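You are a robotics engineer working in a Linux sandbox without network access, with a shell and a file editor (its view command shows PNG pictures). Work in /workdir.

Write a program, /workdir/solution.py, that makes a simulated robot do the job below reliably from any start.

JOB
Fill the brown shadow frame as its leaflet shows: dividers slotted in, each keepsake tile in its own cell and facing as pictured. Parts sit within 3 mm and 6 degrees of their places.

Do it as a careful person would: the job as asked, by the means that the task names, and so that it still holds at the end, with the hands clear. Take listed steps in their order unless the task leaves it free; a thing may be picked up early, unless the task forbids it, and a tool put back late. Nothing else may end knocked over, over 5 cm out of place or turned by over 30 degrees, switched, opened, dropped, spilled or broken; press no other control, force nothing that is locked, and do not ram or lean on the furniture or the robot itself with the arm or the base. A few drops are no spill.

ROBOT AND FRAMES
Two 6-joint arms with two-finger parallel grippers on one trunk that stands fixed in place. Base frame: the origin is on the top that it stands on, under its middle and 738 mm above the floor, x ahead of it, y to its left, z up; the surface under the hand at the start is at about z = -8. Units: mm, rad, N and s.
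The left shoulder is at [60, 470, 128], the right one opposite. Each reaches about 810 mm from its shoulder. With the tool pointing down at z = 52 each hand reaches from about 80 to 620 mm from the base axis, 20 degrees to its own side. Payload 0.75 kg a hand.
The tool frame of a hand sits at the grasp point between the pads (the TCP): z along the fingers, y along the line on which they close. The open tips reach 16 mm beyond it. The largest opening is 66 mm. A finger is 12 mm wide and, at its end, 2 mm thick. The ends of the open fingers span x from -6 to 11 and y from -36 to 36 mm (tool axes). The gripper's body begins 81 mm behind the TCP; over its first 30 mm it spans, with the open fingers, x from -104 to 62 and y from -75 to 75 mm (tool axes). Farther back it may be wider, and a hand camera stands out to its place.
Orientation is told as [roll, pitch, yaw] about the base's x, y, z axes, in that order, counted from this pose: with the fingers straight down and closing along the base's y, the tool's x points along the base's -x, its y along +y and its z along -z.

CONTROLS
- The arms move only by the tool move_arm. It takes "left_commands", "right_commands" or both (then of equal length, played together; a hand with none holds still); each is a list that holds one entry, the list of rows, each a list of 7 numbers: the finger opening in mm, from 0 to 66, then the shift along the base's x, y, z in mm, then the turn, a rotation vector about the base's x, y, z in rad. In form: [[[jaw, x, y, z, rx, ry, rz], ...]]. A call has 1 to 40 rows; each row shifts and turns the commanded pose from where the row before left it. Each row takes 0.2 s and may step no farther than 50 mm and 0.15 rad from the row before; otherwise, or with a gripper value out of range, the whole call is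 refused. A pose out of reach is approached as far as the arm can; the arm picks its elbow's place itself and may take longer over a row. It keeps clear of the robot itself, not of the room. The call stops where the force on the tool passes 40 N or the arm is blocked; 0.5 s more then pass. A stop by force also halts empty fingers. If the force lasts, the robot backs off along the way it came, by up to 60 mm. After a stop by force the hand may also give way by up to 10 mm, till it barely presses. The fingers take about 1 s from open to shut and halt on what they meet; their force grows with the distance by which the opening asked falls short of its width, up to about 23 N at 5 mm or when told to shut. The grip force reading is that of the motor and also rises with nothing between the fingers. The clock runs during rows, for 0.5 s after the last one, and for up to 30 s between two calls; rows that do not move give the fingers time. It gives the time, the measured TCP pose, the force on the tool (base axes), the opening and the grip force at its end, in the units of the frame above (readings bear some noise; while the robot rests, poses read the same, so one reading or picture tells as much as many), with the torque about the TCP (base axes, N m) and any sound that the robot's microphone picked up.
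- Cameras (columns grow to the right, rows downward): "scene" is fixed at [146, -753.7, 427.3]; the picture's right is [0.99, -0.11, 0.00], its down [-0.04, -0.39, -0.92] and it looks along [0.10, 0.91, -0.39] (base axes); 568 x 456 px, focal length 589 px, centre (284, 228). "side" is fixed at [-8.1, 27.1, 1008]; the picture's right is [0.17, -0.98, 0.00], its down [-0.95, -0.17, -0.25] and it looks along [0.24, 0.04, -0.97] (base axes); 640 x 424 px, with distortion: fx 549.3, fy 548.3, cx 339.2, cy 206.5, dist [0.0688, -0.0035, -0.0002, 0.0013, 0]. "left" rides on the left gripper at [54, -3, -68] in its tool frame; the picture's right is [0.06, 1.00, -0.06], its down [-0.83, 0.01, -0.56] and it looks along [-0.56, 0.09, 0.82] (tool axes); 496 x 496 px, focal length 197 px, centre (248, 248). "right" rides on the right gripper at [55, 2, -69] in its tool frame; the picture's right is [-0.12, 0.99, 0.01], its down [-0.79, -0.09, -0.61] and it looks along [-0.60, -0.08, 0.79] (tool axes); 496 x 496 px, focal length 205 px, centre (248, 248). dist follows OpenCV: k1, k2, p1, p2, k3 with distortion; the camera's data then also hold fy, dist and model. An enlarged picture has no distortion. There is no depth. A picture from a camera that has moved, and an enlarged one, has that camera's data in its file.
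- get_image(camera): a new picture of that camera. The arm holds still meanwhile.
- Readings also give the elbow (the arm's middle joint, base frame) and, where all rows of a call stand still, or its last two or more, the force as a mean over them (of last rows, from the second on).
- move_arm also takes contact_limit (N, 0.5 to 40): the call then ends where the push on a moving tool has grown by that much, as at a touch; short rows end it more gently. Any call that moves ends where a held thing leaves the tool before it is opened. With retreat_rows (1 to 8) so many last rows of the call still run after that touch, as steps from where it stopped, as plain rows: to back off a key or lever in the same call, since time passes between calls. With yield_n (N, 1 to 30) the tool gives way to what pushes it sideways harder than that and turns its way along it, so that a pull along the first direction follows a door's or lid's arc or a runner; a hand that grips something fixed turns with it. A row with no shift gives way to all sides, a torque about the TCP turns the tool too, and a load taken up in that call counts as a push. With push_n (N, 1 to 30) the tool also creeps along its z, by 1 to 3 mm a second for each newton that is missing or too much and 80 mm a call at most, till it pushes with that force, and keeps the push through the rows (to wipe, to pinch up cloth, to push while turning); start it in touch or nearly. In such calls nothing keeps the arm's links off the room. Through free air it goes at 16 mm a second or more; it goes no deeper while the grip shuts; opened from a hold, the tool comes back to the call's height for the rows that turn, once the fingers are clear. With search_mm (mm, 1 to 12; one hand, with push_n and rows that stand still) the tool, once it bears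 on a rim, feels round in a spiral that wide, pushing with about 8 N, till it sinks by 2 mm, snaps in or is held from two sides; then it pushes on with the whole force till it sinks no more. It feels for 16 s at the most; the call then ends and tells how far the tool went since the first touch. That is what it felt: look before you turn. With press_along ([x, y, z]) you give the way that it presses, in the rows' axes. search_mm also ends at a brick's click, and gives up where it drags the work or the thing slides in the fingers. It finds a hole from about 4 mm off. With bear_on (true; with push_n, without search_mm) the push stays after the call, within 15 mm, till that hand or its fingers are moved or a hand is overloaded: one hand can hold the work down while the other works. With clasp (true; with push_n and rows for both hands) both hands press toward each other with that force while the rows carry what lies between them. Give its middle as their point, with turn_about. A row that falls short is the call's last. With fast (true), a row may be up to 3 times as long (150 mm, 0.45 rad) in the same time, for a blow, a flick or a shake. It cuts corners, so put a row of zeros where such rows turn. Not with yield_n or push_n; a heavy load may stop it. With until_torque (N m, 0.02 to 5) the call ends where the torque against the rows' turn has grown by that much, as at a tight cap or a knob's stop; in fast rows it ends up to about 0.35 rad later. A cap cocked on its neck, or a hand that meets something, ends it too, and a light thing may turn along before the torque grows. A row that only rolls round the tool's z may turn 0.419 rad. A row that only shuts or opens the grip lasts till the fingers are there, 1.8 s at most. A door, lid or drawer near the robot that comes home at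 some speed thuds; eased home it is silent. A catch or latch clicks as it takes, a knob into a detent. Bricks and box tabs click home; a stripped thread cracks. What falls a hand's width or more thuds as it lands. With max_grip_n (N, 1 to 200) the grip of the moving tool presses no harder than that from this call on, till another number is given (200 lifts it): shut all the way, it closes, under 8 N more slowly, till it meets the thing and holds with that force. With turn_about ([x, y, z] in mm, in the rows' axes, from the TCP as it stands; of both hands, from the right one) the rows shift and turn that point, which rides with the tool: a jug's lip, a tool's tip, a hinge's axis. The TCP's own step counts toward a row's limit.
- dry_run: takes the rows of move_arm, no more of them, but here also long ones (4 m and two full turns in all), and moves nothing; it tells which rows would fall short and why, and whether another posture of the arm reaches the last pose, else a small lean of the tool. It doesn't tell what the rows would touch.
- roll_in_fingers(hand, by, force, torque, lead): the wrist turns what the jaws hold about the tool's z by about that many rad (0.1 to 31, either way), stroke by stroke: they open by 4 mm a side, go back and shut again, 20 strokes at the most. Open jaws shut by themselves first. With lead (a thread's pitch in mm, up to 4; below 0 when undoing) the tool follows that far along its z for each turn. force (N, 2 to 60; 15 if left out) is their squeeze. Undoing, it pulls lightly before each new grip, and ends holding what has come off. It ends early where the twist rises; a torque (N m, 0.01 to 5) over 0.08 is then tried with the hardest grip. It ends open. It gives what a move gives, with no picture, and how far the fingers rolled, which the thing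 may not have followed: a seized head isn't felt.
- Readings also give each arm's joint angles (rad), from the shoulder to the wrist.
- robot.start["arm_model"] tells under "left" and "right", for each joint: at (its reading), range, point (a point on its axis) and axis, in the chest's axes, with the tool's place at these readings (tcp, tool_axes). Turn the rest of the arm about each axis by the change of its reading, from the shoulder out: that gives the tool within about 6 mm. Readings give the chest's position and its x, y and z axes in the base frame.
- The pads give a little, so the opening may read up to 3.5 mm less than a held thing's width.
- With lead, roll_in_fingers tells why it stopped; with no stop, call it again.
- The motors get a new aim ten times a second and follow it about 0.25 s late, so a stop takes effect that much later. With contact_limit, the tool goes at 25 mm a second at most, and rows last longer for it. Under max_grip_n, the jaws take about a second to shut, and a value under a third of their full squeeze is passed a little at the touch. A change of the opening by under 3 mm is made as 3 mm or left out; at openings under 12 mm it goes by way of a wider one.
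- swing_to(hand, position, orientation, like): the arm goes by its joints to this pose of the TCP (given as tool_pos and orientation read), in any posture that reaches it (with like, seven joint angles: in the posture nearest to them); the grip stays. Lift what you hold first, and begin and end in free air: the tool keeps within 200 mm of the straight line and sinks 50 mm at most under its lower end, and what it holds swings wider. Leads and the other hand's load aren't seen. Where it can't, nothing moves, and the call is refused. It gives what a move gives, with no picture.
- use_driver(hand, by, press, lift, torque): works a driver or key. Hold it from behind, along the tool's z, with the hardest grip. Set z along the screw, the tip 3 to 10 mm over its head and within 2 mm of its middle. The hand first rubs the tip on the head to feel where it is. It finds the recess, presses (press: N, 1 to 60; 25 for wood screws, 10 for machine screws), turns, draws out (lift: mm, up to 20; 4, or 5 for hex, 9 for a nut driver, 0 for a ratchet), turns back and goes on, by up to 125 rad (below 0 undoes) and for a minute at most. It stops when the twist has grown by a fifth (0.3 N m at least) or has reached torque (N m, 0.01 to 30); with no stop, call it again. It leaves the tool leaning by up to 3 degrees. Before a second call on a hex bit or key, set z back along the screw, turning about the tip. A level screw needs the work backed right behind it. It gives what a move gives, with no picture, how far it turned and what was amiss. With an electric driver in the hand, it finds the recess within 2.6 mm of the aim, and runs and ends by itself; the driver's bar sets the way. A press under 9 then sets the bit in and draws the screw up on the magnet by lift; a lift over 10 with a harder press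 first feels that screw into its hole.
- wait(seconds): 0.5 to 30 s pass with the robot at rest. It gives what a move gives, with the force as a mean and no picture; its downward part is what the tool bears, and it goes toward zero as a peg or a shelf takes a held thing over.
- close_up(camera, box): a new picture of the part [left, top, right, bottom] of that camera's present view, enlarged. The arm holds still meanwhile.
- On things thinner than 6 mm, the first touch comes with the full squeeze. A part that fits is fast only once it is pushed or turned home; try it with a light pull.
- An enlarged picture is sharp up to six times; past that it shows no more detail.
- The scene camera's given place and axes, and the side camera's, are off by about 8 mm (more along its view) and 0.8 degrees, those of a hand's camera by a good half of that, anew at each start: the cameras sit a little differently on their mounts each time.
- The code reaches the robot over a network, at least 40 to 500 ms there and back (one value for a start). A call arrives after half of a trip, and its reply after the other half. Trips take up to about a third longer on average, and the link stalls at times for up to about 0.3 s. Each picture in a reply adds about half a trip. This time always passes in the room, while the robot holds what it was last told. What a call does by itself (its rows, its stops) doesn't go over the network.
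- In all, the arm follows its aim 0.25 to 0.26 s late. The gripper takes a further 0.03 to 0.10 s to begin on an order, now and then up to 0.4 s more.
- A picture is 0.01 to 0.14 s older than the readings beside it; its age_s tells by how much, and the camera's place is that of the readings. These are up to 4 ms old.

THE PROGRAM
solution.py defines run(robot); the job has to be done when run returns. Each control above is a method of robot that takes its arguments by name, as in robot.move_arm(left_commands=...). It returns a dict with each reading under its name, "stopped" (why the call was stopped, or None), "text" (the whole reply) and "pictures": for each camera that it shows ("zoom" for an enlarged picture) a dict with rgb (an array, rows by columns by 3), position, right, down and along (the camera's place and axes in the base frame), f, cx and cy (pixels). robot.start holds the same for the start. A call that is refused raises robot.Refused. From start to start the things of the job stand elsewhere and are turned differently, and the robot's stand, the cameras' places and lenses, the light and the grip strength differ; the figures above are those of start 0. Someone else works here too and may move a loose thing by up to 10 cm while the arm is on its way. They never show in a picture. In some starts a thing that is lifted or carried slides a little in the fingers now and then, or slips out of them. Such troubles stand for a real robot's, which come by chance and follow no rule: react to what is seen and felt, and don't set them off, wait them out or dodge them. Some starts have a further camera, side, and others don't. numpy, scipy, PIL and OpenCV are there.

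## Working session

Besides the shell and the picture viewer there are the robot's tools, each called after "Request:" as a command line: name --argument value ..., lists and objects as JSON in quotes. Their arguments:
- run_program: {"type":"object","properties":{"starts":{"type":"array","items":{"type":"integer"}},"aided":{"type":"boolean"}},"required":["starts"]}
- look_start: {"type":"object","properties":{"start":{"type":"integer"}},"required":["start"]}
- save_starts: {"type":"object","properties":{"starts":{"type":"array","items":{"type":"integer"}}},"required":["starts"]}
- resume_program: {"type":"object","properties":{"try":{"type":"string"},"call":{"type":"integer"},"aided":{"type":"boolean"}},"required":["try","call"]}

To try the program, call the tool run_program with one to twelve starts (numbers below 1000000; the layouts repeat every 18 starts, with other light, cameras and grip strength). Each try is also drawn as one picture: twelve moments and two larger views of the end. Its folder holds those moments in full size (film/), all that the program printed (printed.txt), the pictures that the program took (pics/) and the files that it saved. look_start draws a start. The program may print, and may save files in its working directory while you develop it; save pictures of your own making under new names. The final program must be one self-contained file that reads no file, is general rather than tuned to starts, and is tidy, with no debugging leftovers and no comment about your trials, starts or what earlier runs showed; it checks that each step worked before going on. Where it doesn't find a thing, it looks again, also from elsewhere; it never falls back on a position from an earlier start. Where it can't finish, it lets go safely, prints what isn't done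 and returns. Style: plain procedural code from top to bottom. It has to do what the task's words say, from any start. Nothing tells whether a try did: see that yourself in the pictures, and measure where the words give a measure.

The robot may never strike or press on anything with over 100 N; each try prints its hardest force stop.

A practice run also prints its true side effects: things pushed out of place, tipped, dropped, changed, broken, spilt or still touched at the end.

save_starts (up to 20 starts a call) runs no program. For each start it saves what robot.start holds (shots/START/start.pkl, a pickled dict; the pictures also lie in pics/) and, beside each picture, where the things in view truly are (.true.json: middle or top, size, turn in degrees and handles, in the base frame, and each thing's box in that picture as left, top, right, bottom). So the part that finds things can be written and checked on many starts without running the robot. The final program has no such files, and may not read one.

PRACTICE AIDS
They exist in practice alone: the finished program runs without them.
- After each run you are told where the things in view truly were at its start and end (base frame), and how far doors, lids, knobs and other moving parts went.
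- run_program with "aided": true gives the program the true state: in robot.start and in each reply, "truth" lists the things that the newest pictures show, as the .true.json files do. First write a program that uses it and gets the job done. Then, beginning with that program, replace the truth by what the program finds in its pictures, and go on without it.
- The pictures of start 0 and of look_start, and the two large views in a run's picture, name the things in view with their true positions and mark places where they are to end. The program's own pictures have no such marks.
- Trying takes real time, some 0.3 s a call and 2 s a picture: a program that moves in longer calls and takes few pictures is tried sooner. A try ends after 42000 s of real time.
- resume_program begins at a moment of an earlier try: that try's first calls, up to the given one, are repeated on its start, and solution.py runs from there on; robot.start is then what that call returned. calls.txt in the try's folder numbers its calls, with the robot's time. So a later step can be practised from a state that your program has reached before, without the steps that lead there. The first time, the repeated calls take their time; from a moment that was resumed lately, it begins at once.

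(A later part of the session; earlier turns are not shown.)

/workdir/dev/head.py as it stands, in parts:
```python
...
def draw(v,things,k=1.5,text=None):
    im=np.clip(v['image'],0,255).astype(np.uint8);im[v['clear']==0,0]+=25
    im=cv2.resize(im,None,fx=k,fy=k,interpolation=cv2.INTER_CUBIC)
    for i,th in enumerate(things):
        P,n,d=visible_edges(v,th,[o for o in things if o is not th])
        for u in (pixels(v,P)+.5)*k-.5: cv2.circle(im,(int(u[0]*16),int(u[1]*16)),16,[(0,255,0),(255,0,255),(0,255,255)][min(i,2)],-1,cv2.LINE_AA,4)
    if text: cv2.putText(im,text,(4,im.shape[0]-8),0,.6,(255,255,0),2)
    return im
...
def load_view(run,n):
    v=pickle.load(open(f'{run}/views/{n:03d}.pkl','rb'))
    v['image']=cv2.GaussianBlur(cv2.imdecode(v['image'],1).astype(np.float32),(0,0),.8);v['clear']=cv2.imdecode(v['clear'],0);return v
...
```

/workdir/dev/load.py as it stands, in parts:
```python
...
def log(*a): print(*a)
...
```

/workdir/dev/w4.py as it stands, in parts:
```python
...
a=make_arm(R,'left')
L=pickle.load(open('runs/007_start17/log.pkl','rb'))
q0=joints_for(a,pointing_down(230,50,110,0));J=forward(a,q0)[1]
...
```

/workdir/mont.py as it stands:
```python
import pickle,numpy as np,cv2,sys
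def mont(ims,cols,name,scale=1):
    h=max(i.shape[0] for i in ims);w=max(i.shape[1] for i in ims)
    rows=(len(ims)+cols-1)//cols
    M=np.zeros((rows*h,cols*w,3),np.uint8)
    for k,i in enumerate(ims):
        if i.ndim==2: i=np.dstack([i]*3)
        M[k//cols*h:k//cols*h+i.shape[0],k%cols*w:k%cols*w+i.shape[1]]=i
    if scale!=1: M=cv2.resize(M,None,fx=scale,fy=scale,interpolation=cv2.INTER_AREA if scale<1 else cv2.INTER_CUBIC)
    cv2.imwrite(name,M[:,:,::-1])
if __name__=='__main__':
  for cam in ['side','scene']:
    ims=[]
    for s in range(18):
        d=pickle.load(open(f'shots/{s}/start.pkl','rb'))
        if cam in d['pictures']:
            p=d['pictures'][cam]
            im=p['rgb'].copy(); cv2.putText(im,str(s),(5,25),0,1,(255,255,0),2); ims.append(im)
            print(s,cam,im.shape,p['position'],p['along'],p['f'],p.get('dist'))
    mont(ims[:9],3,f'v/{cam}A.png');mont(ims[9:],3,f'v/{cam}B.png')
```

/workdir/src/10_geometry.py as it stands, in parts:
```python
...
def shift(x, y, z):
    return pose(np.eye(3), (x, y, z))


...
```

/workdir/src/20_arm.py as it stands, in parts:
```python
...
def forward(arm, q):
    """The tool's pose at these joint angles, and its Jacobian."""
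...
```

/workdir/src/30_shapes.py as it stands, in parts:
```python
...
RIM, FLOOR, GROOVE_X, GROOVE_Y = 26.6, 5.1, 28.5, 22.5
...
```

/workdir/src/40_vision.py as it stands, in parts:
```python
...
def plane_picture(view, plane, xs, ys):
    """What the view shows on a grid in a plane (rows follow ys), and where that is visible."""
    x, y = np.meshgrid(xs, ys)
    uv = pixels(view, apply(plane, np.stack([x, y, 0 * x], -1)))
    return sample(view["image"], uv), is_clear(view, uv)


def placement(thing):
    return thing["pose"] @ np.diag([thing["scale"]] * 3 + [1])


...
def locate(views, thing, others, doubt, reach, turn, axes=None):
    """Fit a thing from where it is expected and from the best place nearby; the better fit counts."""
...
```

View /workdir/v/m.png

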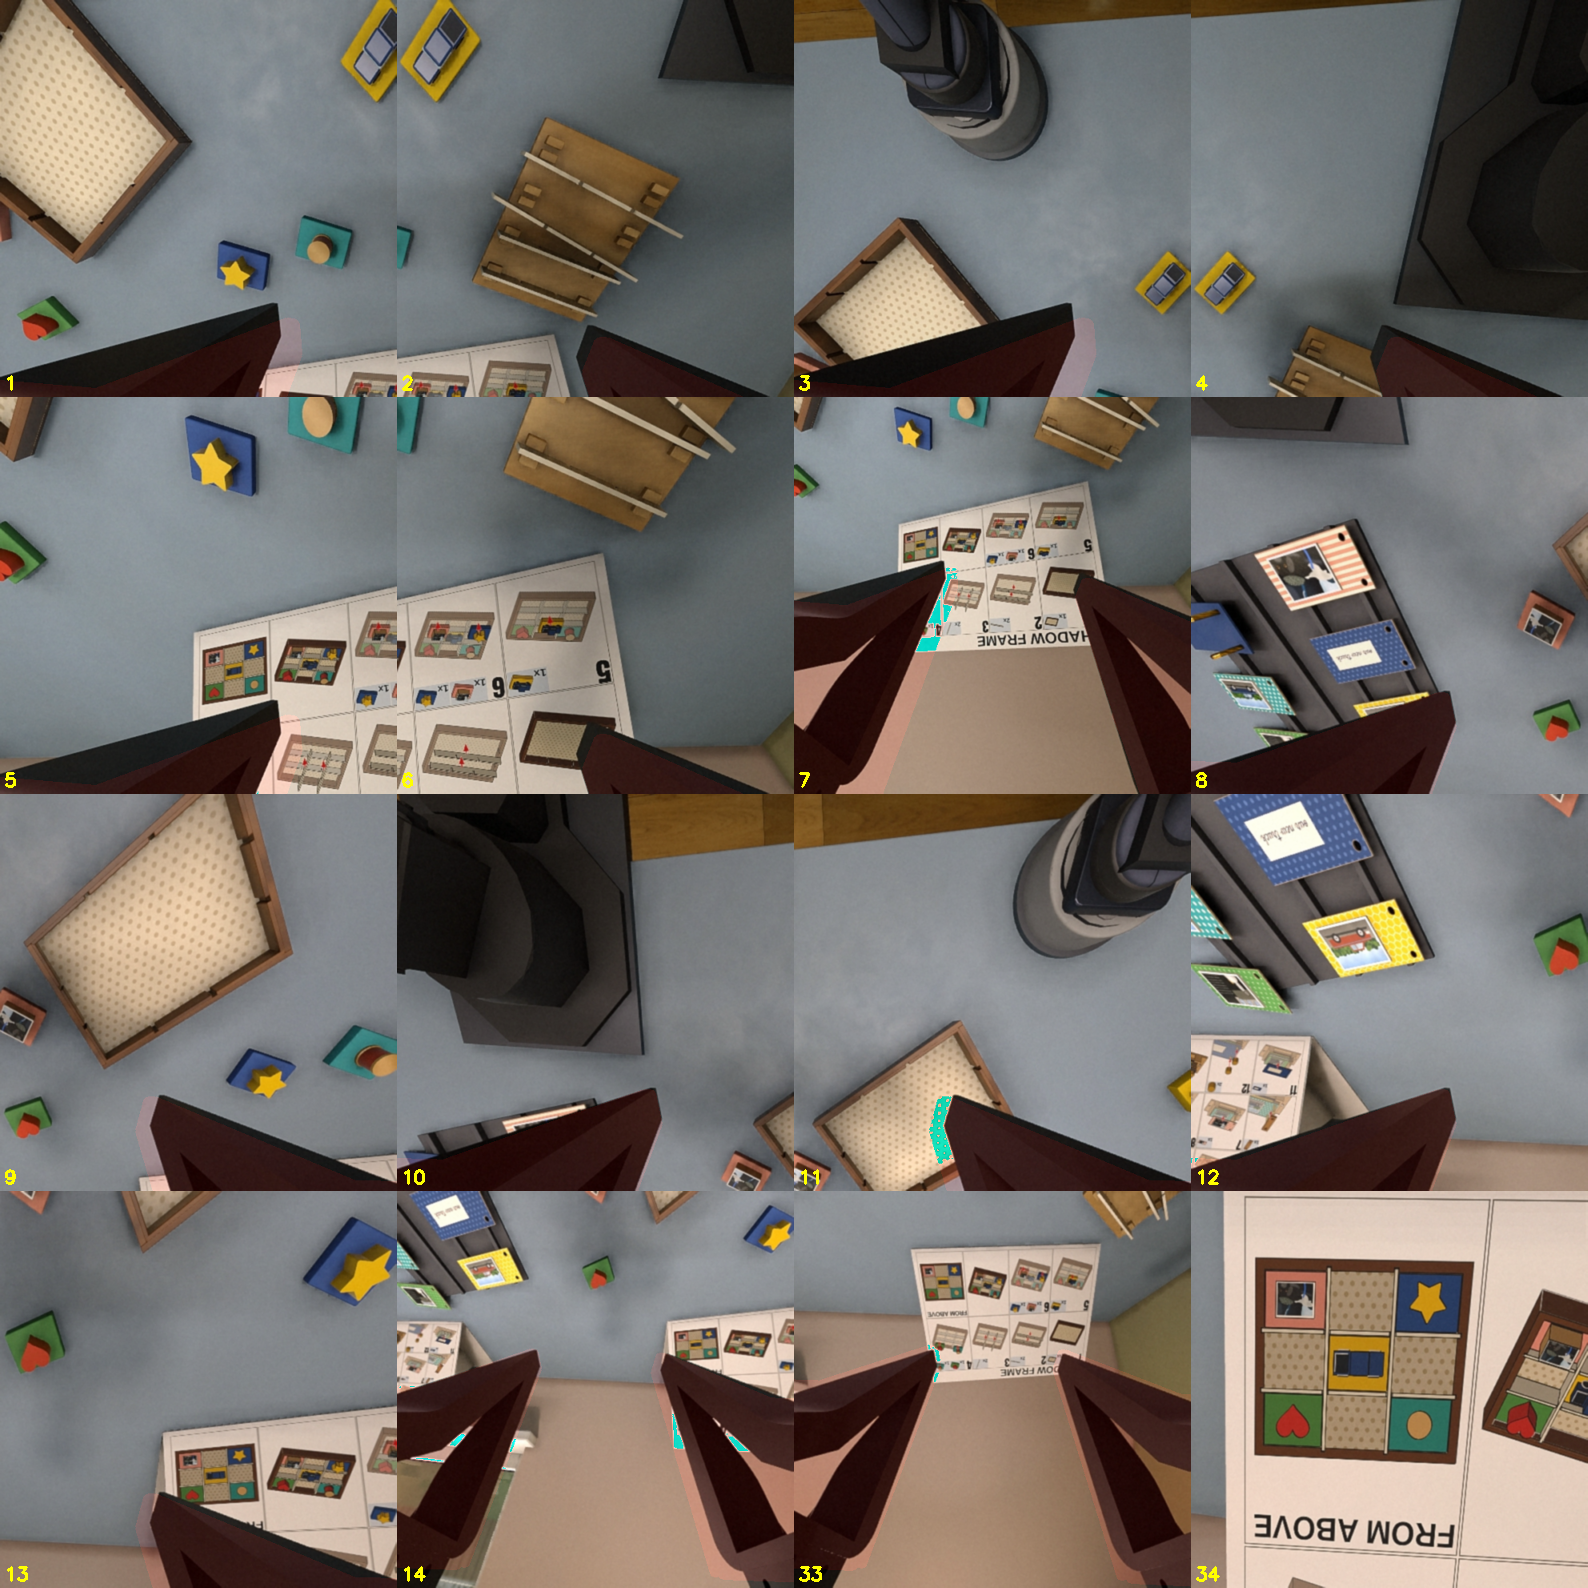

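```bash
cd /workdir && cat > dev/b1.py <<'E'
exec(open('/workdir/dev/load.py').read())
run=sys.argv[1]
ims=[]
for n in sys.argv[4:]:
    v=load_view(run,int(n));ims.append(draw(v,[],float(sys.argv[3]),str(n)))
mont(ims,int(sys.argv[2]),'v/m.png')
E
grep -n "==\|hover" runs/011_start9/log.txt | cut -c1-100; python3 dev/b1.py runs/011_start9 4 0.8 29 30 31 35 53 56 76 77 78 82 90 91
```

```text
30:== long left 0.05629848717972684 [ 3.7   0.   23.45  0.    0.    0.  ]
31:hover 29 0.9345794392523364 214 [-1.44  0.08  0.69  0.01 -0.1   0.05]
47:== long left 0.07375689143719089 [ 3.7   0.   23.45  0.    0.    0.  ]
48:hover 54 0.933920704845815 227 [-1.71 -0.18  0.59 -0.   -0.05  0.19]
61:== short left 0.17668802325810695 [ -3.7    0.    23.45   0.     0.   180.  ]
62:hover 73 0.9887640449438202 89 [ 0.55  0.42  0.29 -0.    0.03  0.26]
74:== short left 0.19117129686767892 [ -3.7    0.    23.45   0.     0.   180.  ]
75:hover 90 0.7213114754098361 122 [ 1.07 -3.01  0.43 -0.38 -0.03  0.46]
89:== spool left 0.19105721124244054 [ 3.7   0.   41.28  0.    0.    0.  ]
90:hover 111 0.7906976744186046 258 [ 0.88  0.48  1.19 -0.66 -0.74 -0.05]
103:== heart right 0.19360860774807398 [ 0.    9.12 34.75  0.    0.   90.  ]
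104:hover 128 0.7651821862348178 247 [-0.53  0.05  0.86  0.65  0.36  0.02]
113:== truck right 2.443868070840817 [ 2.77  0.   36.15  0.    0.    0.  ]
174:hover 139 0.6528189910979229 337 [-0.61  0.6   2.18  0.44  0.36 -0.01]
193:== star right 2.1494833389204526 [  4.64  -7.78  33.34   9.    12.38 -71.6 ]
224:hover 168 0.8898678414096917 227 [ 0.26 -0.26  0.24  0.06 -0.1   0.06]
238:== photo right 0.2615850065186103 [ 0.    3.7  34.75  0.    0.   90.  ]
269:hover 169 0.6695156695156695 351 [ 0.22  1.64  0.7   1.2  -0.33 -0.11]
```

View /workdir/v/m.png

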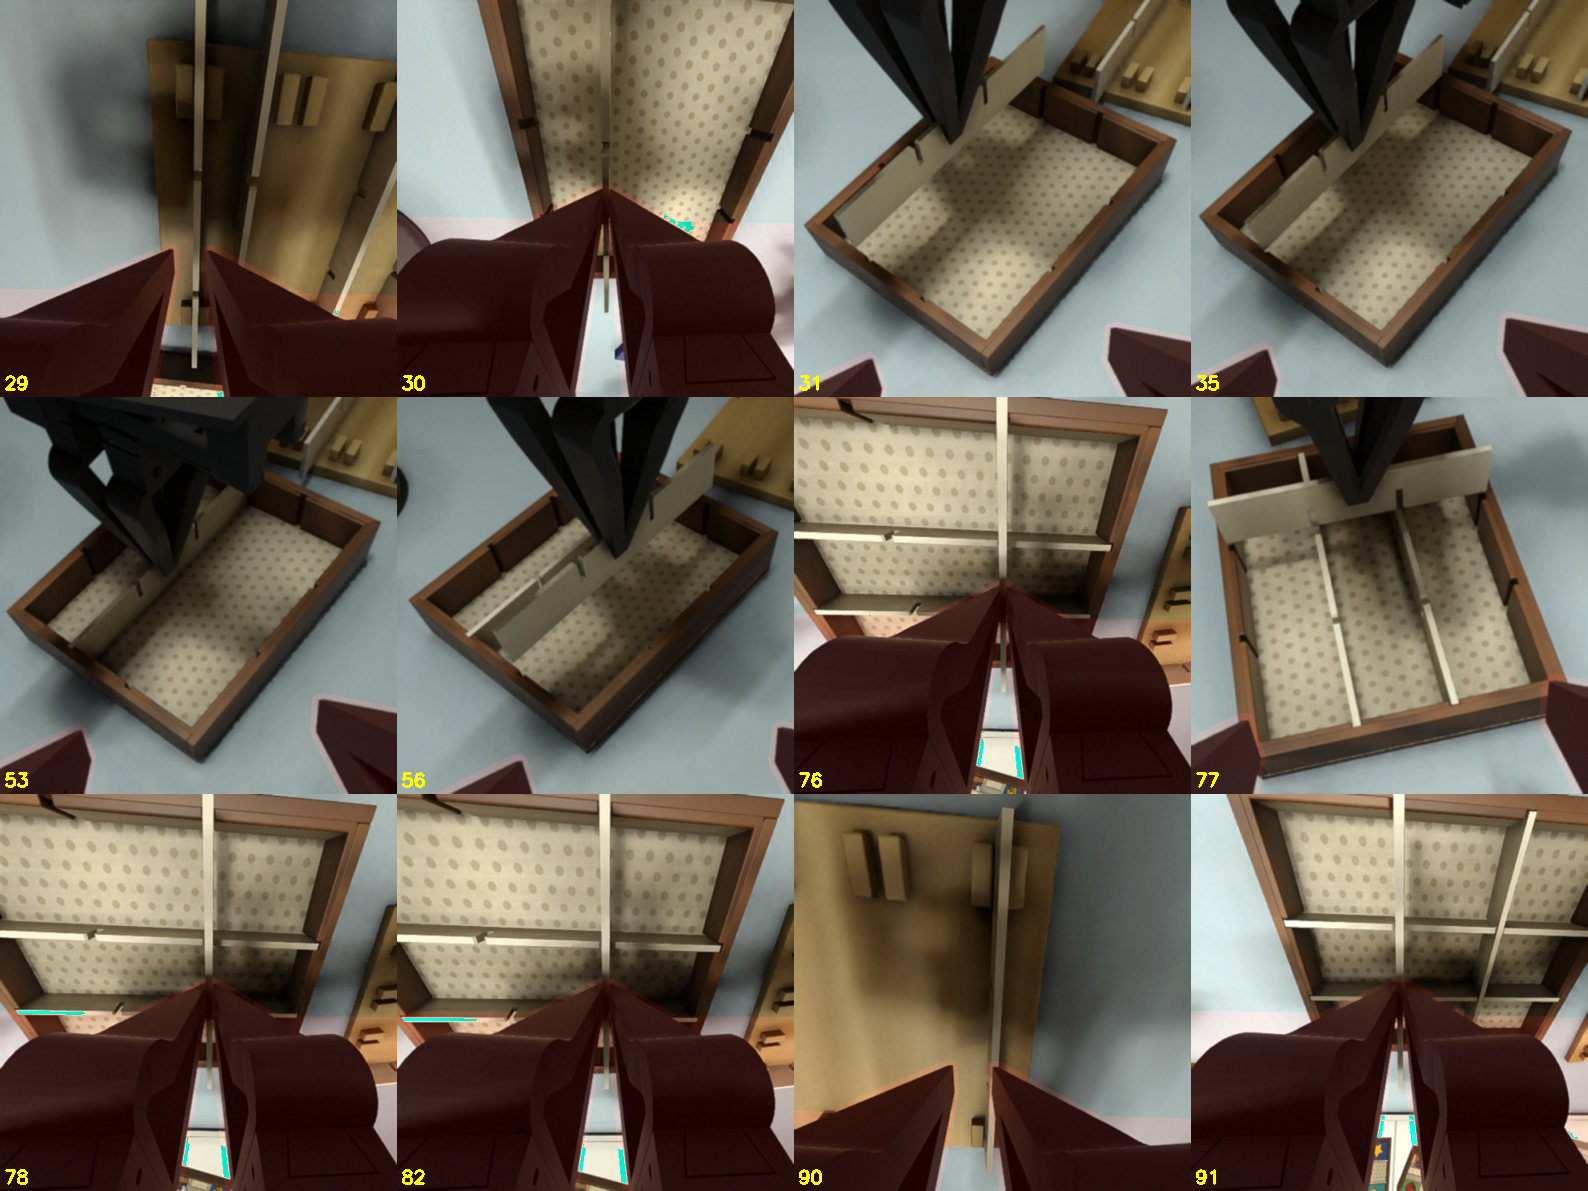

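```bash
cd /workdir && sed -n '89,300p' runs/011_start9/log.txt | grep -v "^ *\(left\|right\|time\|chest\)" | cut -c1-190 | head -60; python3 dev/b1.py runs/011_start9 4 0.8 111 112 128 129 139 140 146 168 169 170 172 180
```

```text
== spool left 0.19105721124244054 [ 3.7   0.   41.28  0.    0.    0.  ]
hover 111 0.7906976744186046 258 [ 0.88  0.48  1.19 -0.66 -0.74 -0.05]
shut 15.7 20.54299187509338 [-0.41  0.2   0.12 -0.07  0.13 -0.02]
  sight 112 [0.77 0.78 0.27] at [-2.17 -6.04 32.93 -0.46  3.94  0.97] held [ 0.57 -0.25 -0.32 -0.63  4.45 -0.29] [222.44  74.33] [ 0.5 -0.4  1. ]
  settled (1.5, 1, np.float64(0.9240469679747044))
  sight 114 [0.77 0.77 0.31] at [-0.07  0.02 25.16  1.3   2.69 -0.21] held [ 0.56 -0.15 -0.29 -1.3   4.86 -0.12] [222.34  74.22] [ 0.2 -1.8  0.2]
  settled (0.6, 14, np.float64(1.1133963936674125))
  sight 116 [0.77 0.75 0.33] at [ 1.5   0.46 21.05 -0.39 -1.37 -0.59] held [ 1.96  0.4  -0.05 -1.08  1.25  0.54] [222.23  74.28] [ 0.3 -0.3 -0.1]
  settled (0.6, 5, np.float64(0.3941432125931996))
  sight 118 [0.79 0.78 0.41] at [-0.45 -0.14 18.48 -0.86 -0.13 -0.29] held [ 2.21  1.76 -0.11 -0.35  0.95  0.74] [222.26  74.4 ] [-1.4  1.8  2. ]
  sight 120 [0.8  0.75 0.45] at [ 0.33 -0.96 16.01 -0.27 -0.12  0.57] held [ 0.36  2.52 -1.48 -0.3   0.72  0.37] [223.04  72.52] [ 0.4 -0.3  0.7]
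  sight 122 [0.77 0.73 0.4 ] at [ 0.23 -0.61 11.16  0.26  0.01 -0.09] held [ 0.47  2.83 -1.82 -0.47  0.5   0.09] [223.18  72.76] [0.2 0.3 0.8]
  sight 124 [0.75 0.74 0.34] at [ 0.98  0.13  7.68  0.43 -0.93 -0.1 ] held [ 0.3   3.28 -2.18 -0.59 -0.48  0.11] [222.9  72.5] [-0.5 -0.1  1.5]
  sight 126 [0.75 0.73 0.33] at [-0.49 -1.13  1.29  0.09  0.88 -0.51] held [ 0.71  2.38 -1.43 -0.69  0.34  0.21] [222.76  73.77] [-1.7  2.2  0.8]
== heart right 0.19360860774807398 [ 0.    9.12 34.75  0.    0.   90.  ]
hover 128 0.7651821862348178 247 [-0.53  0.05  0.86  0.65  0.36  0.02]
shut 24.7 28.666811389334857 [ 0.53  0.71  1.22 -0.58 -0.28 -0.03]
  sight 129 [0.88 0.92 0.43] at [-0.61  3.17 32.42  2.1  -0.31  0.19] held [-0.49  0.9  -1.11 -0.14  0.17  0.  ] [222.32  71.75] [-0.5 -0.2  0.6]
  settled (1.5, 1, np.float64(0.7800842955880902))
  sight 131 [0.92 0.93 0.44] at [-0.62  0.11 25.18  0.65 -0.69  0.22] held [-0.82  1.15 -0.26 -0.19  0.6  -0.07] [222.2   71.86] [-0.3 -0.8  0.3]
  settled (0.6, 2, np.float64(0.49703347890351285))
  sight 133 [0.9  0.93 0.56] at [-0.23  0.05 21.35  0.74 -1.08 -0.21] held [-0.67  1.15 -0.47 -0.13  0.25 -0.1 ] [222.24  71.89] [0.1 0.2 0.9]
  sight 135 [0.9  0.93 0.48] at [ 0.61 -0.91 10.98 -2.34  0.23  0.19] held [-1.5   0.79 -0.01 -0.92  2.17 -0.02] [222.02  71.38] [ 1.5  3.8 -0.1]
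  sight 137 [0.9  0.91 0.52] at [ 1.19  0.47  0.74  1.92 -0.21 -0.15] held [-0.76  0.01 -0.9  -1.37  0.2  -0.03] [222.45  69.59] [ 1.   3.1 -0.7]
== truck right 2.443868070840817 [ 2.77  0.   36.15  0.    0.    0.  ]
hover 139 0.6528189910979229 337 [-0.61  0.6   2.18  0.44  0.36 -0.01]
shut 15.7 16.15426179268707 [-0.14  0.18 -0.23  0.28 -0.29 -0.12]
  sight 140 [0.9  0.89 0.52] at [ 4.75  9.23 28.25  3.15 -0.6   0.62] held [ 0.33 -0.21 -0.25 -0.18  0.67  0.01] [222.5   69.47] [ 0.9  4.7 -0.4]
  settled (1.5, 2, np.float64(1.069793127492025))
  sight 142 [0.89 0.89 0.42] at [-0.3   0.31 26.42  1.23  0.43  0.04] held [ 0.55 -0.48 -0.37 -0.27  0.54 -0.18] [222.47  69.35] [-1.1 -3.8 -0.8]
  settled (0.6, 2, np.float64(0.5035030683917558))
  sight 144 [0.87 0.86 0.39] at [-0.46 -0.34 20.17  1.53 -3.08 -0.59] held [ 3.49 -1.2   0.86 -0.6  -2.83  0.33] [222.49  69.45] [-0.3  1.5  1.1]
  settled (0.6, 14, np.float64(1.4080169738563895))
  sight 146 [0.95 0.87 0.46] at [-1.25  1.05 22.44 -0.14  3.72  0.52] held [ 0.6  -0.35 -0.27 -0.42  0.7  -0.21] [222.23  68.4 ] [1.4 4.3 0.4]
  sight 148 [0.89 0.89 0.48] at [ 2.7   1.75 23.14 -0.03 -0.09 -0.21] held [ 0.68 -0.24 -0.45 -0.3   0.56 -0.38] [222.36  68.47] [-0.7 -3.9 -0.8]
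  sight 150 [0.88 0.88 0.46] at [ 0.39  1.49 21.84 -0.08  0.36 -0.26] held [ 0.91 -0.01 -0.42 -0.18  0.79 -0.47] [222.37  68.54] [-1.1 -3.4 -0.1]
  sight 152 [0.87 0.86 0.5 ] at [-0.15  0.88 19.29 -0.06  0.09 -0.21] held [ 0.63 -0.07 -0.36 -0.14  0.41 -0.48] [222.3   68.58] [0.1 0.6 0.5]
  sight 154 [0.91 0.85 0.45] at [-1.03  1.14 17.83  0.17  0.52  0.02] held [ 0.44 -0.17 -0.34 -0.11  0.55 -0.46] [222.51  69.04] [ 0.7  3.1 -0.1]
  sight 156 [0.89 0.86 0.51] at [ 0.02  0.91 15.52  0.1   0.28 -0.11] held [ 1.01  0.07 -0.68 -0.09  0.81 -0.37] [222.39  69.11] [-0.2 -2.5 -0.3]
  sight 158 [0.87 0.85 0.51] at [ 1.25  0.51 12.76 -0.08 -0.08  0.39] held [-0.74 -0.59  0.5  -0.01  0.16 -0.65] [222.38  68.93] [-0.3 -1.2  0.2]
  sight 160 [0.88 0.84 0.51] at [-1.05  1.3  12.01  0.09  0.84  0.19] held [ 0.25 -0.04 -0.69  0.11  0.61 -0.55] [222.68  69.77] [-0.6 -1.1  0.5]
  sight 162 [0.89 0.85 0.54] at [-0.22  1.2  11.19  0.16  0.73  0.29] held [ 0.67  0.16 -0.63  0.3   0.81 -0.54] [222.95  70.28] [-0.8 -1.3  0.4]
  sight 164 [0.87 0.84 0.44] at [ 0.88  0.7   7.86 -0.31 -0.38 -0.88] held [ 0.05  0.13  0.39  0.53  0.25 -0.6 ] [222.82  69.99] [-0.3 -3.8 -0.9]
  sight 166 [0.87 0.83 0.4 ] at [ 0.31  0.58  1.76  0.21 -0.33 -0.01] held [ 0.06  0.2   0.46  0.6  -0.36 -0.43] [223.35  71.31] [1.  5.4 0.3]
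== star right 2.1494833389204526 [  4.64  -7.78  33.34   9.    12.38 -71.6 ]
hover 168 0.8898678414096917 227 [ 0.26 -0.26  0.24  0.06 -0.1   0.06]
shut 21.6 26.145626022846123 [-0.15  0.01  1.76 -0.07 -0.16 -0.06]
== photo right 0.2615850065186103 [ 0.    3.7  34.75  0.    0.   90.  ]
hover 169 0.6695156695156695 351 [ 0.22  1.64  0.7   1.2  -0.33 -0.11]
shut 30.6 31.46812846321123 [ 0.5   0.55  0.39  0.36  0.03 -0.16]
  sight 170 [0.9  0.77 0.39] at [-2.4   1.64 32.54  1.17 -0.41  0.14] held [-0.19 -0.2  -1.79 -0.19 -0.37  0.13] [223.5   71.15] [ 0.5  4.  -0.4]
  settled (1.5, 2, np.float64(0.8153559168658124))
  sight 172 [0.86 0.74 0.39] at [-0.43 -0.04 25.32  1.05 -0.69 -0.08] held [-0.17 -0.25 -2.11 -0.3  -0.7   0.2 ] [223.52  71.5 ] [0.3 1.5 0.8]
  settled (0.6, 14, np.float64(0.7808922774052081))
  sight 174 [0.93 0.77 0.44] at [-0.05 -1.22 21.53  0.13 -0.67 -0.02] held [ 0.01 -0.45 -2.2  -0.24 -0.58  0.33] [223.56  71.32] [-0.7 -0.7 -0.7]
  settled (0.6, 1, np.float64(0.22959263384623713))
  sight 176 [0.89 0.77 0.48] at [-1.25 -0.25 19.49  0.09 -0.04 -0.1 ] held [ 0.01 -0.15 -1.95 -0.11 -0.6   0.39] [223.39  71.41] [-0.5  2.7  1.9]
  sight 178 [0.85 0.74 0.55] at [ 0.23 -0.11 15.32  0.2   0.35  0.03] held [-0.03 -0.18 -1.74 -0.44 -0.75  0.32] [223.4   71.32] [0.8 1.3 0.8]
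  sight 180 [0.85 0.74 0.57] at [-0.48  0.19 12.12  0.37  0.93 -0.24] held [ 0.06 -0.11 -1.51 -0.75 -1.02  0.05] [223.39  71.48] [-0.8  0.1  0.2]
  sight 182 [0.88 0.74 0.6 ] at [ 0.67  0.3   6.9   0.18  0.35 -0.26] held [-0.16 -0.77 -1.32 -0.83 -1.34  0.1 ] [223.02  70.07] [ 0.1 -1.7  0.5]
```

View /workdir/v/m.png

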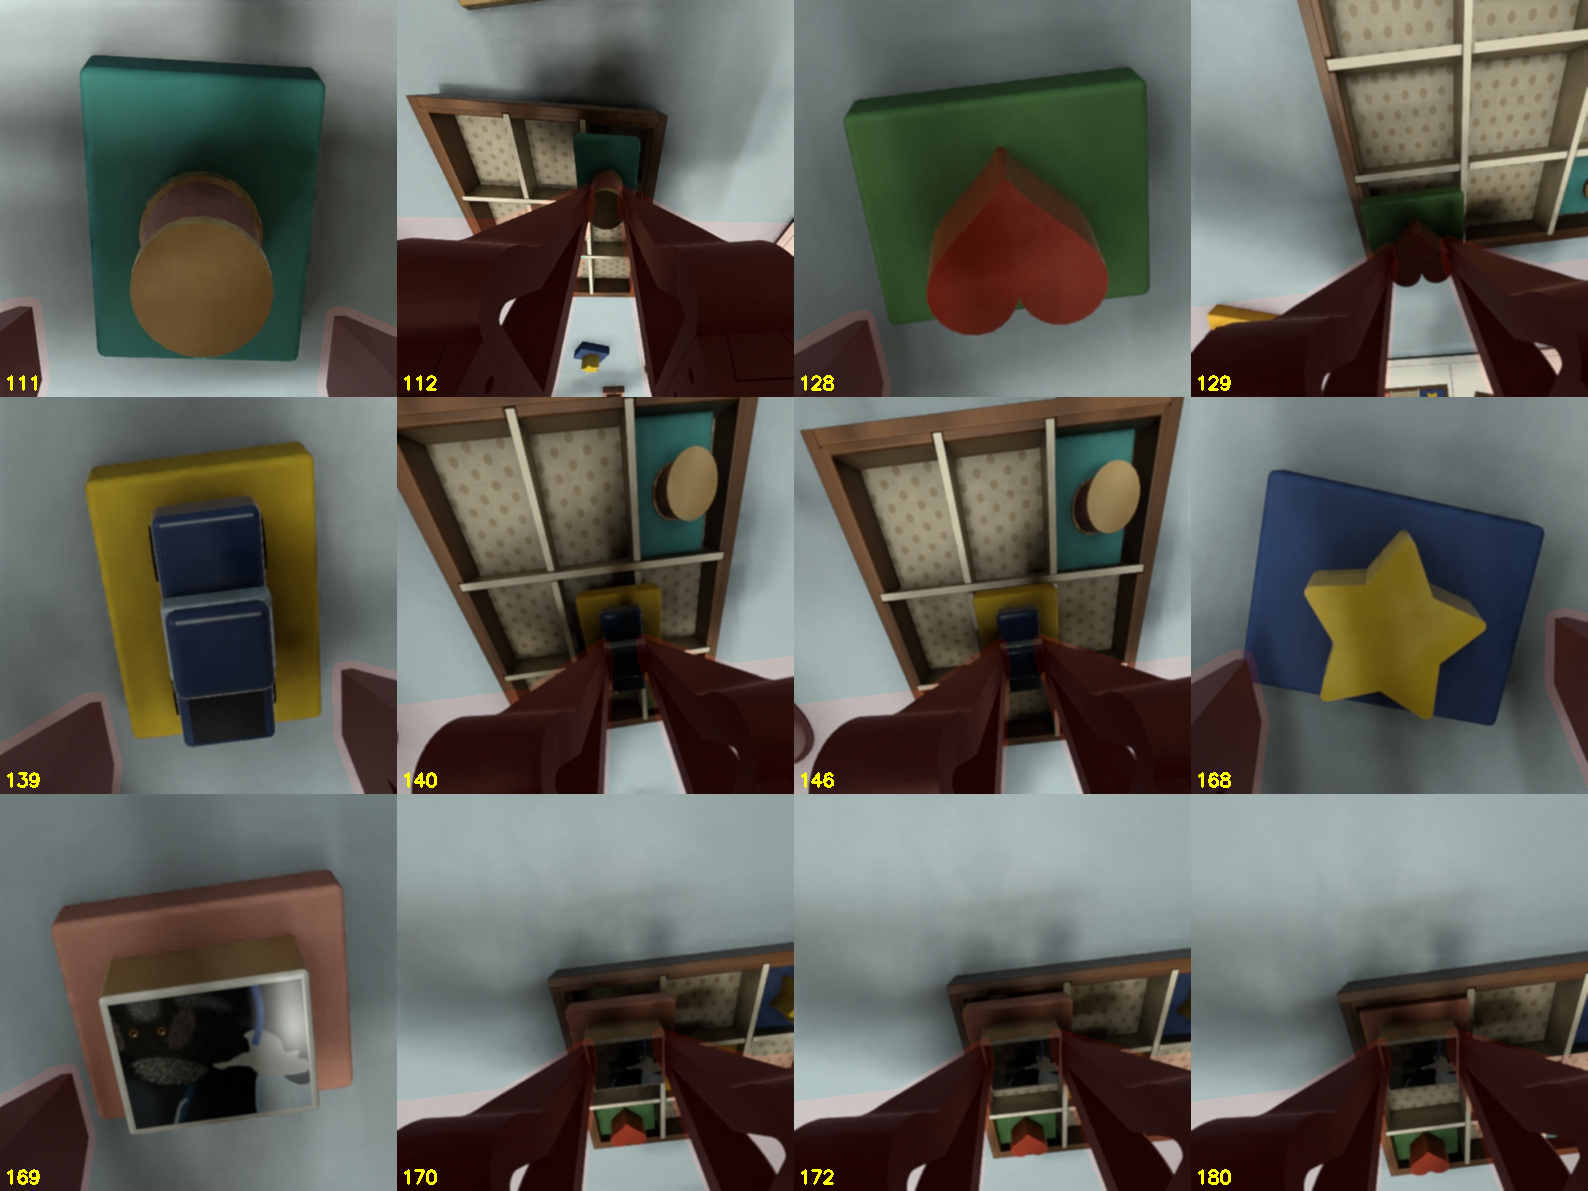

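```bash
cd /workdir && cat > dev/b2.py <<'E'
exec(open('/workdir/dev/load.py').read())
print(cv2.__version__)
ims=[]
for s in (36,37,38):
    run=f'runs/009_start{s}'
    try: arms,fr,V,truth=pickle.load(open(run+'/log.pkl','rb'))
    except Exception as e: print(e);continue
    v=load_view(run,21);a=arms[v['arm']];v['pose']=forward(a,v['q']+a['offset'])[0]@a['mount']
    f=locate([v],fr,[],np.repeat((5,.02),3),5,.02);print(f['score'],fr['scale'])
    im,ok=plane_picture(v,placement(f)@shift(0,0,FLOOR),np.arange(-100,100.1,.4),np.arange(82,-82.1,-.4))
    g=im.mean(2);g=g-cv2.GaussianBlur(g,(0,0),12)
    ims+=[im.astype(np.uint8),np.clip(np.dstack([g,g[::-1,::-1],g[::-1,::-1]])*4+128,0,255).astype(np.uint8)]
    ims.append(load_view(run,V[-1])['image'][::-1,::-1].astype(np.uint8))
mont(ims,3,'v/m.png')
E
python3 dev/b2.py
```

```text
4.12.0
0.8915046059365405 1.006269358712575
0.9453280318091452 1.0851331571144154
0.9389162561576355 1.0167584301763888
```

View /workdir/v/m.png

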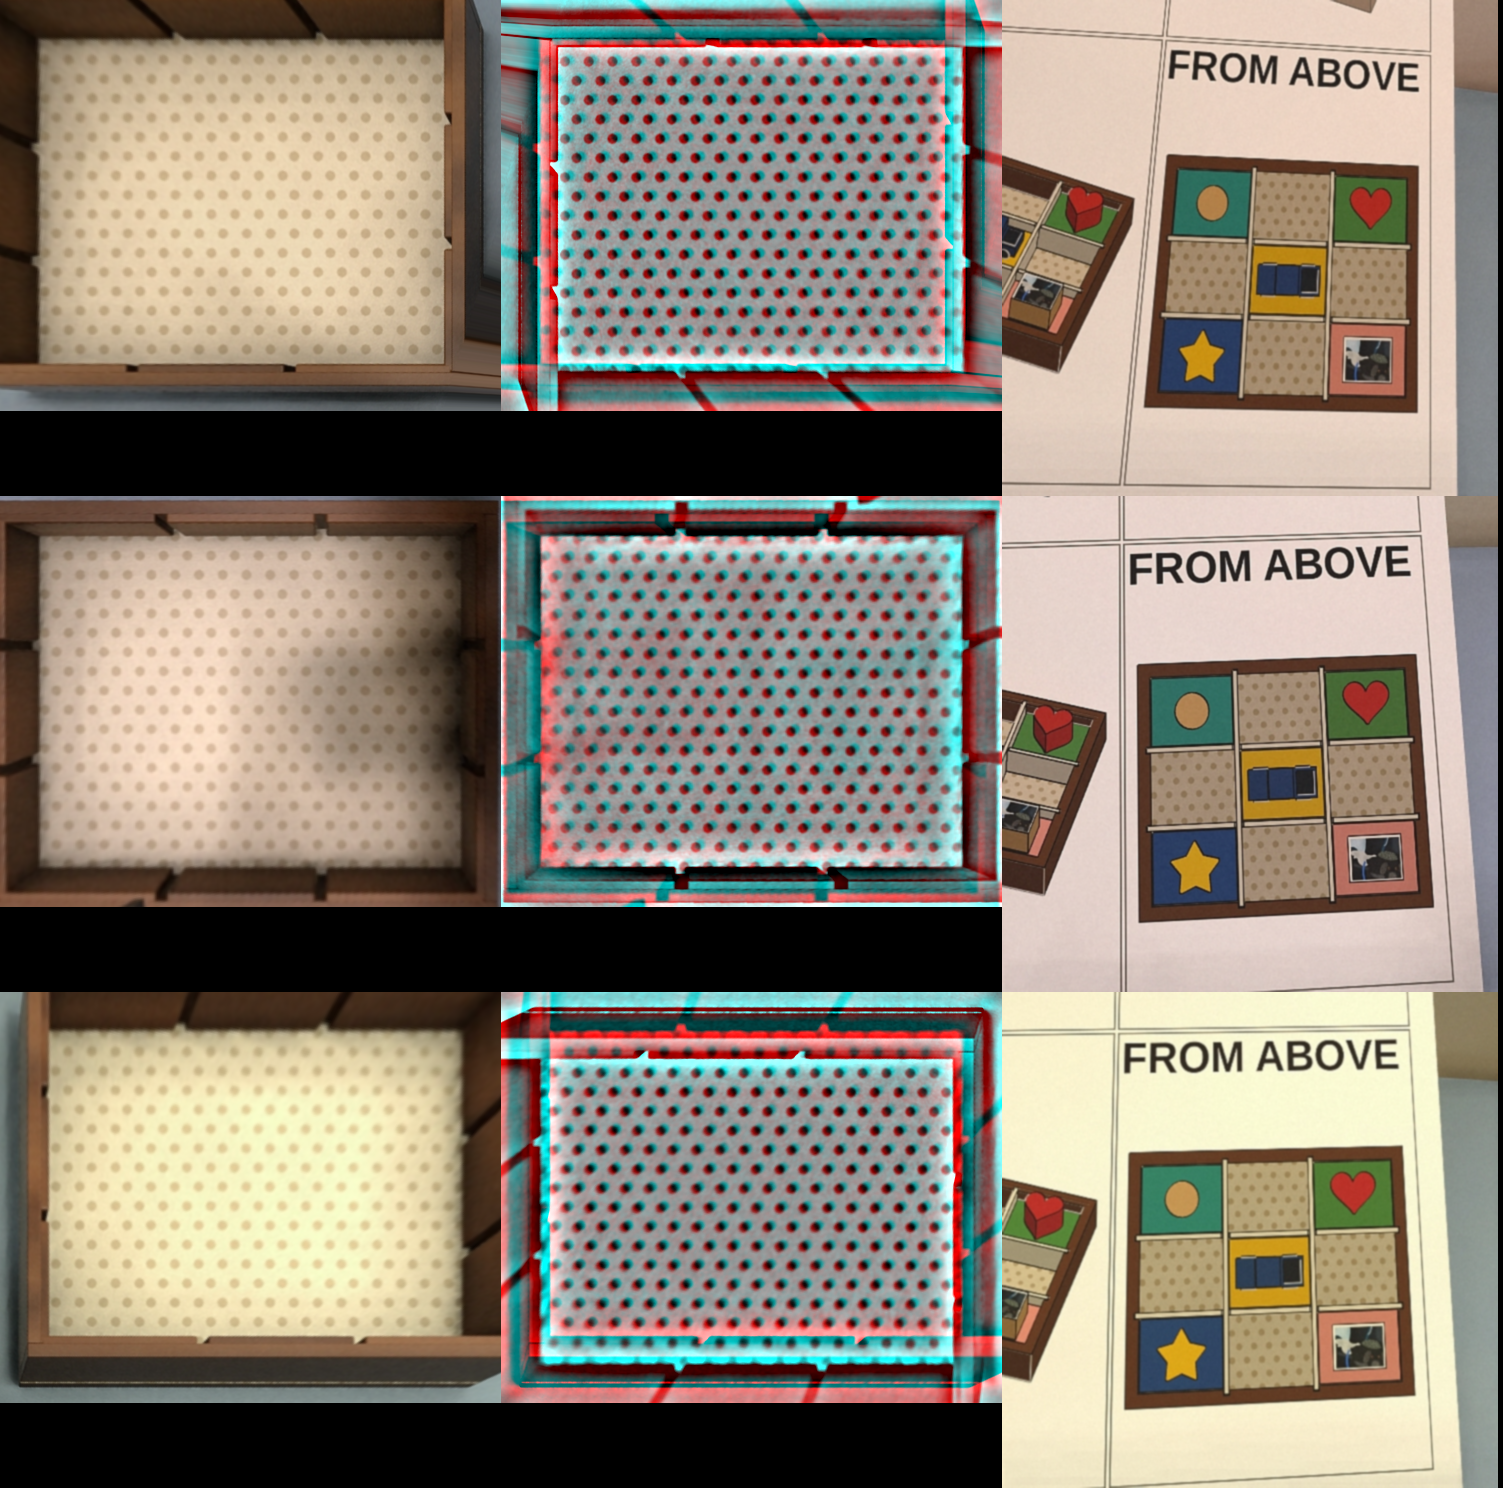

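```bash
cd /workdir && cat > dev/b3.py <<'E'
exec(open('/workdir/dev/load.py').read())
arms,fr,V,truth=pickle.load(open('runs/009_start36/log.pkl','rb'))
a=arms['right'];print(a['points'],a['axes'],a['home'],a['range'],a['zero'],sep='\n')
for t in truth: print(t)
E
python3 dev/b3.py | cut -c1-260; grep -n "swing" runs/*/calls.txt | head -5; grep -h "out of reach" runs/011_start*/log.txt | head -3 | cut -c1-400
```

```text
[[  60.1 -470.    80. ]
 [  60.1 -470.   128. ]
 [ 202.3 -251.6  288. ]
 [ 303.2  -96.7  364.4]
 [ 353.6  -19.2  402.6]
 [ 352.2  -21.2  297.9]]
[[ 0.    0.    1.  ]
 [-0.84  0.55  0.  ]
 [-0.84  0.55  0.  ]
 [ 0.5   0.77  0.38]
 [-0.84  0.55  0.  ]
 [-0.01 -0.02 -1.  ]]
[[ -1.    -0.01  -0.01 350.9 ]
 [ -0.01   1.    -0.02 -22.9 ]
 [  0.01  -0.02  -1.   202.9 ]
 [  0.     0.     0.     1.  ]]
[[-3.05  3.05]
 [-1.82  1.22]
 [ 0.03  3.11]
 [-3.05  3.05]
 [-1.83  2.2 ]
 [-3.05  3.05]]
[0.99 0.82 0.35 0.   1.99 0.98]
{'name': 'shadow frame', 'centre': [232.0, -112.0, 6.0], 'size': [184.0, 148.0, 27.0], 'yaw': 130.0, 'tilt': 0, 'foot_top_z': [-8.0, 19.0]}
{'name': 'long divider', 'centre': [255.0, 340.0, 11.0], 'size': [173.0, 3.0, 22.0], 'yaw': -110.0, 'tilt': 0, 'foot_top_z': [0.0, 22.0]}
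{'name': 'short divider', 'centre': [314.0, 314.0, 11.0], 'size': [137.0, 3.0, 22.0], 'yaw': 73.0, 'tilt': 0, 'foot_top_z': [0.0, 22.0]}
{'name': 'long divider', 'centre': [295.0, 316.0, 11.0], 'size': [173.0, 3.0, 22.0], 'yaw': -114.0, 'tilt': 0, 'foot_top_z': [0.0, 22.0]}
{'name': 'short divider', 'centre': [353.0, 302.0, 11.0], 'size': [137.0, 3.0, 22.0], 'yaw': 73.0, 'tilt': 0, 'foot_top_z': [0.0, 22.0]}
{'name': 'toy truck tile', 'centre': [160.0, 180.0, 10.0], 'size': [53.0, 41.0, 36.0], 'yaw': 142.0, 'tilt': 0, 'foot_top_z': [-8.0, 28.0]}
{'name': 'thread spool tile', 'centre': [314.0, 130.0, 13.0], 'size': [53.0, 41.0, 41.0], 'yaw': 77.0, 'tilt': 0, 'foot_top_z': [-8.0, 33.0]}
{'name': 'heart tile', 'centre': [429.0, -220.0, 9.0], 'size': [53.0, 41.0, 34.0], 'yaw': -64.0, 'tilt': 0, 'foot_top_z': [-8.0, 26.0]}
{'name': 'star tile', 'centre': [345.0, 40.0, 9.0], 'size': [53.0, 41.0, 34.0], 'yaw': 77.0, 'tilt': 0, 'foot_top_z': [-8.0, 26.0]}
{'name': 'photo block tile', 'centre': [304.0, -237.0, 9.0], 'size': [53.0, 41.0, 34.0], 'yaw': 66.0, 'tilt': 0, 'foot_top_z': [-8.0, 26.0]}
{'name': 'divider stand', 'centre': [295.0, 320.0, 0.0], 'size': [140.0, 160.0, 16.0], 'yaw': -107.0, 'tilt': 0, 'foot_top_z': [-8.0, 8.0]}
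{'name': 'frame leaflet', 'centre': [553.0, 166.0, 120.0], 'size': [403.0, 185.0, 255.0], 'yaw': -75.0, 'tilt': 0, 'foot_top_z': [-8.0, 247.0]}
left hand out of reach, approached as far as the arm can: row 20 (row 20: the arm would meet the othe
left hand out of reach, approached as far as the arm can: row 1 (row 1: the arm would meet the other
left hand out of reach, approached as far as the arm can: row 22 (row 22: the arm would meet the other a
```

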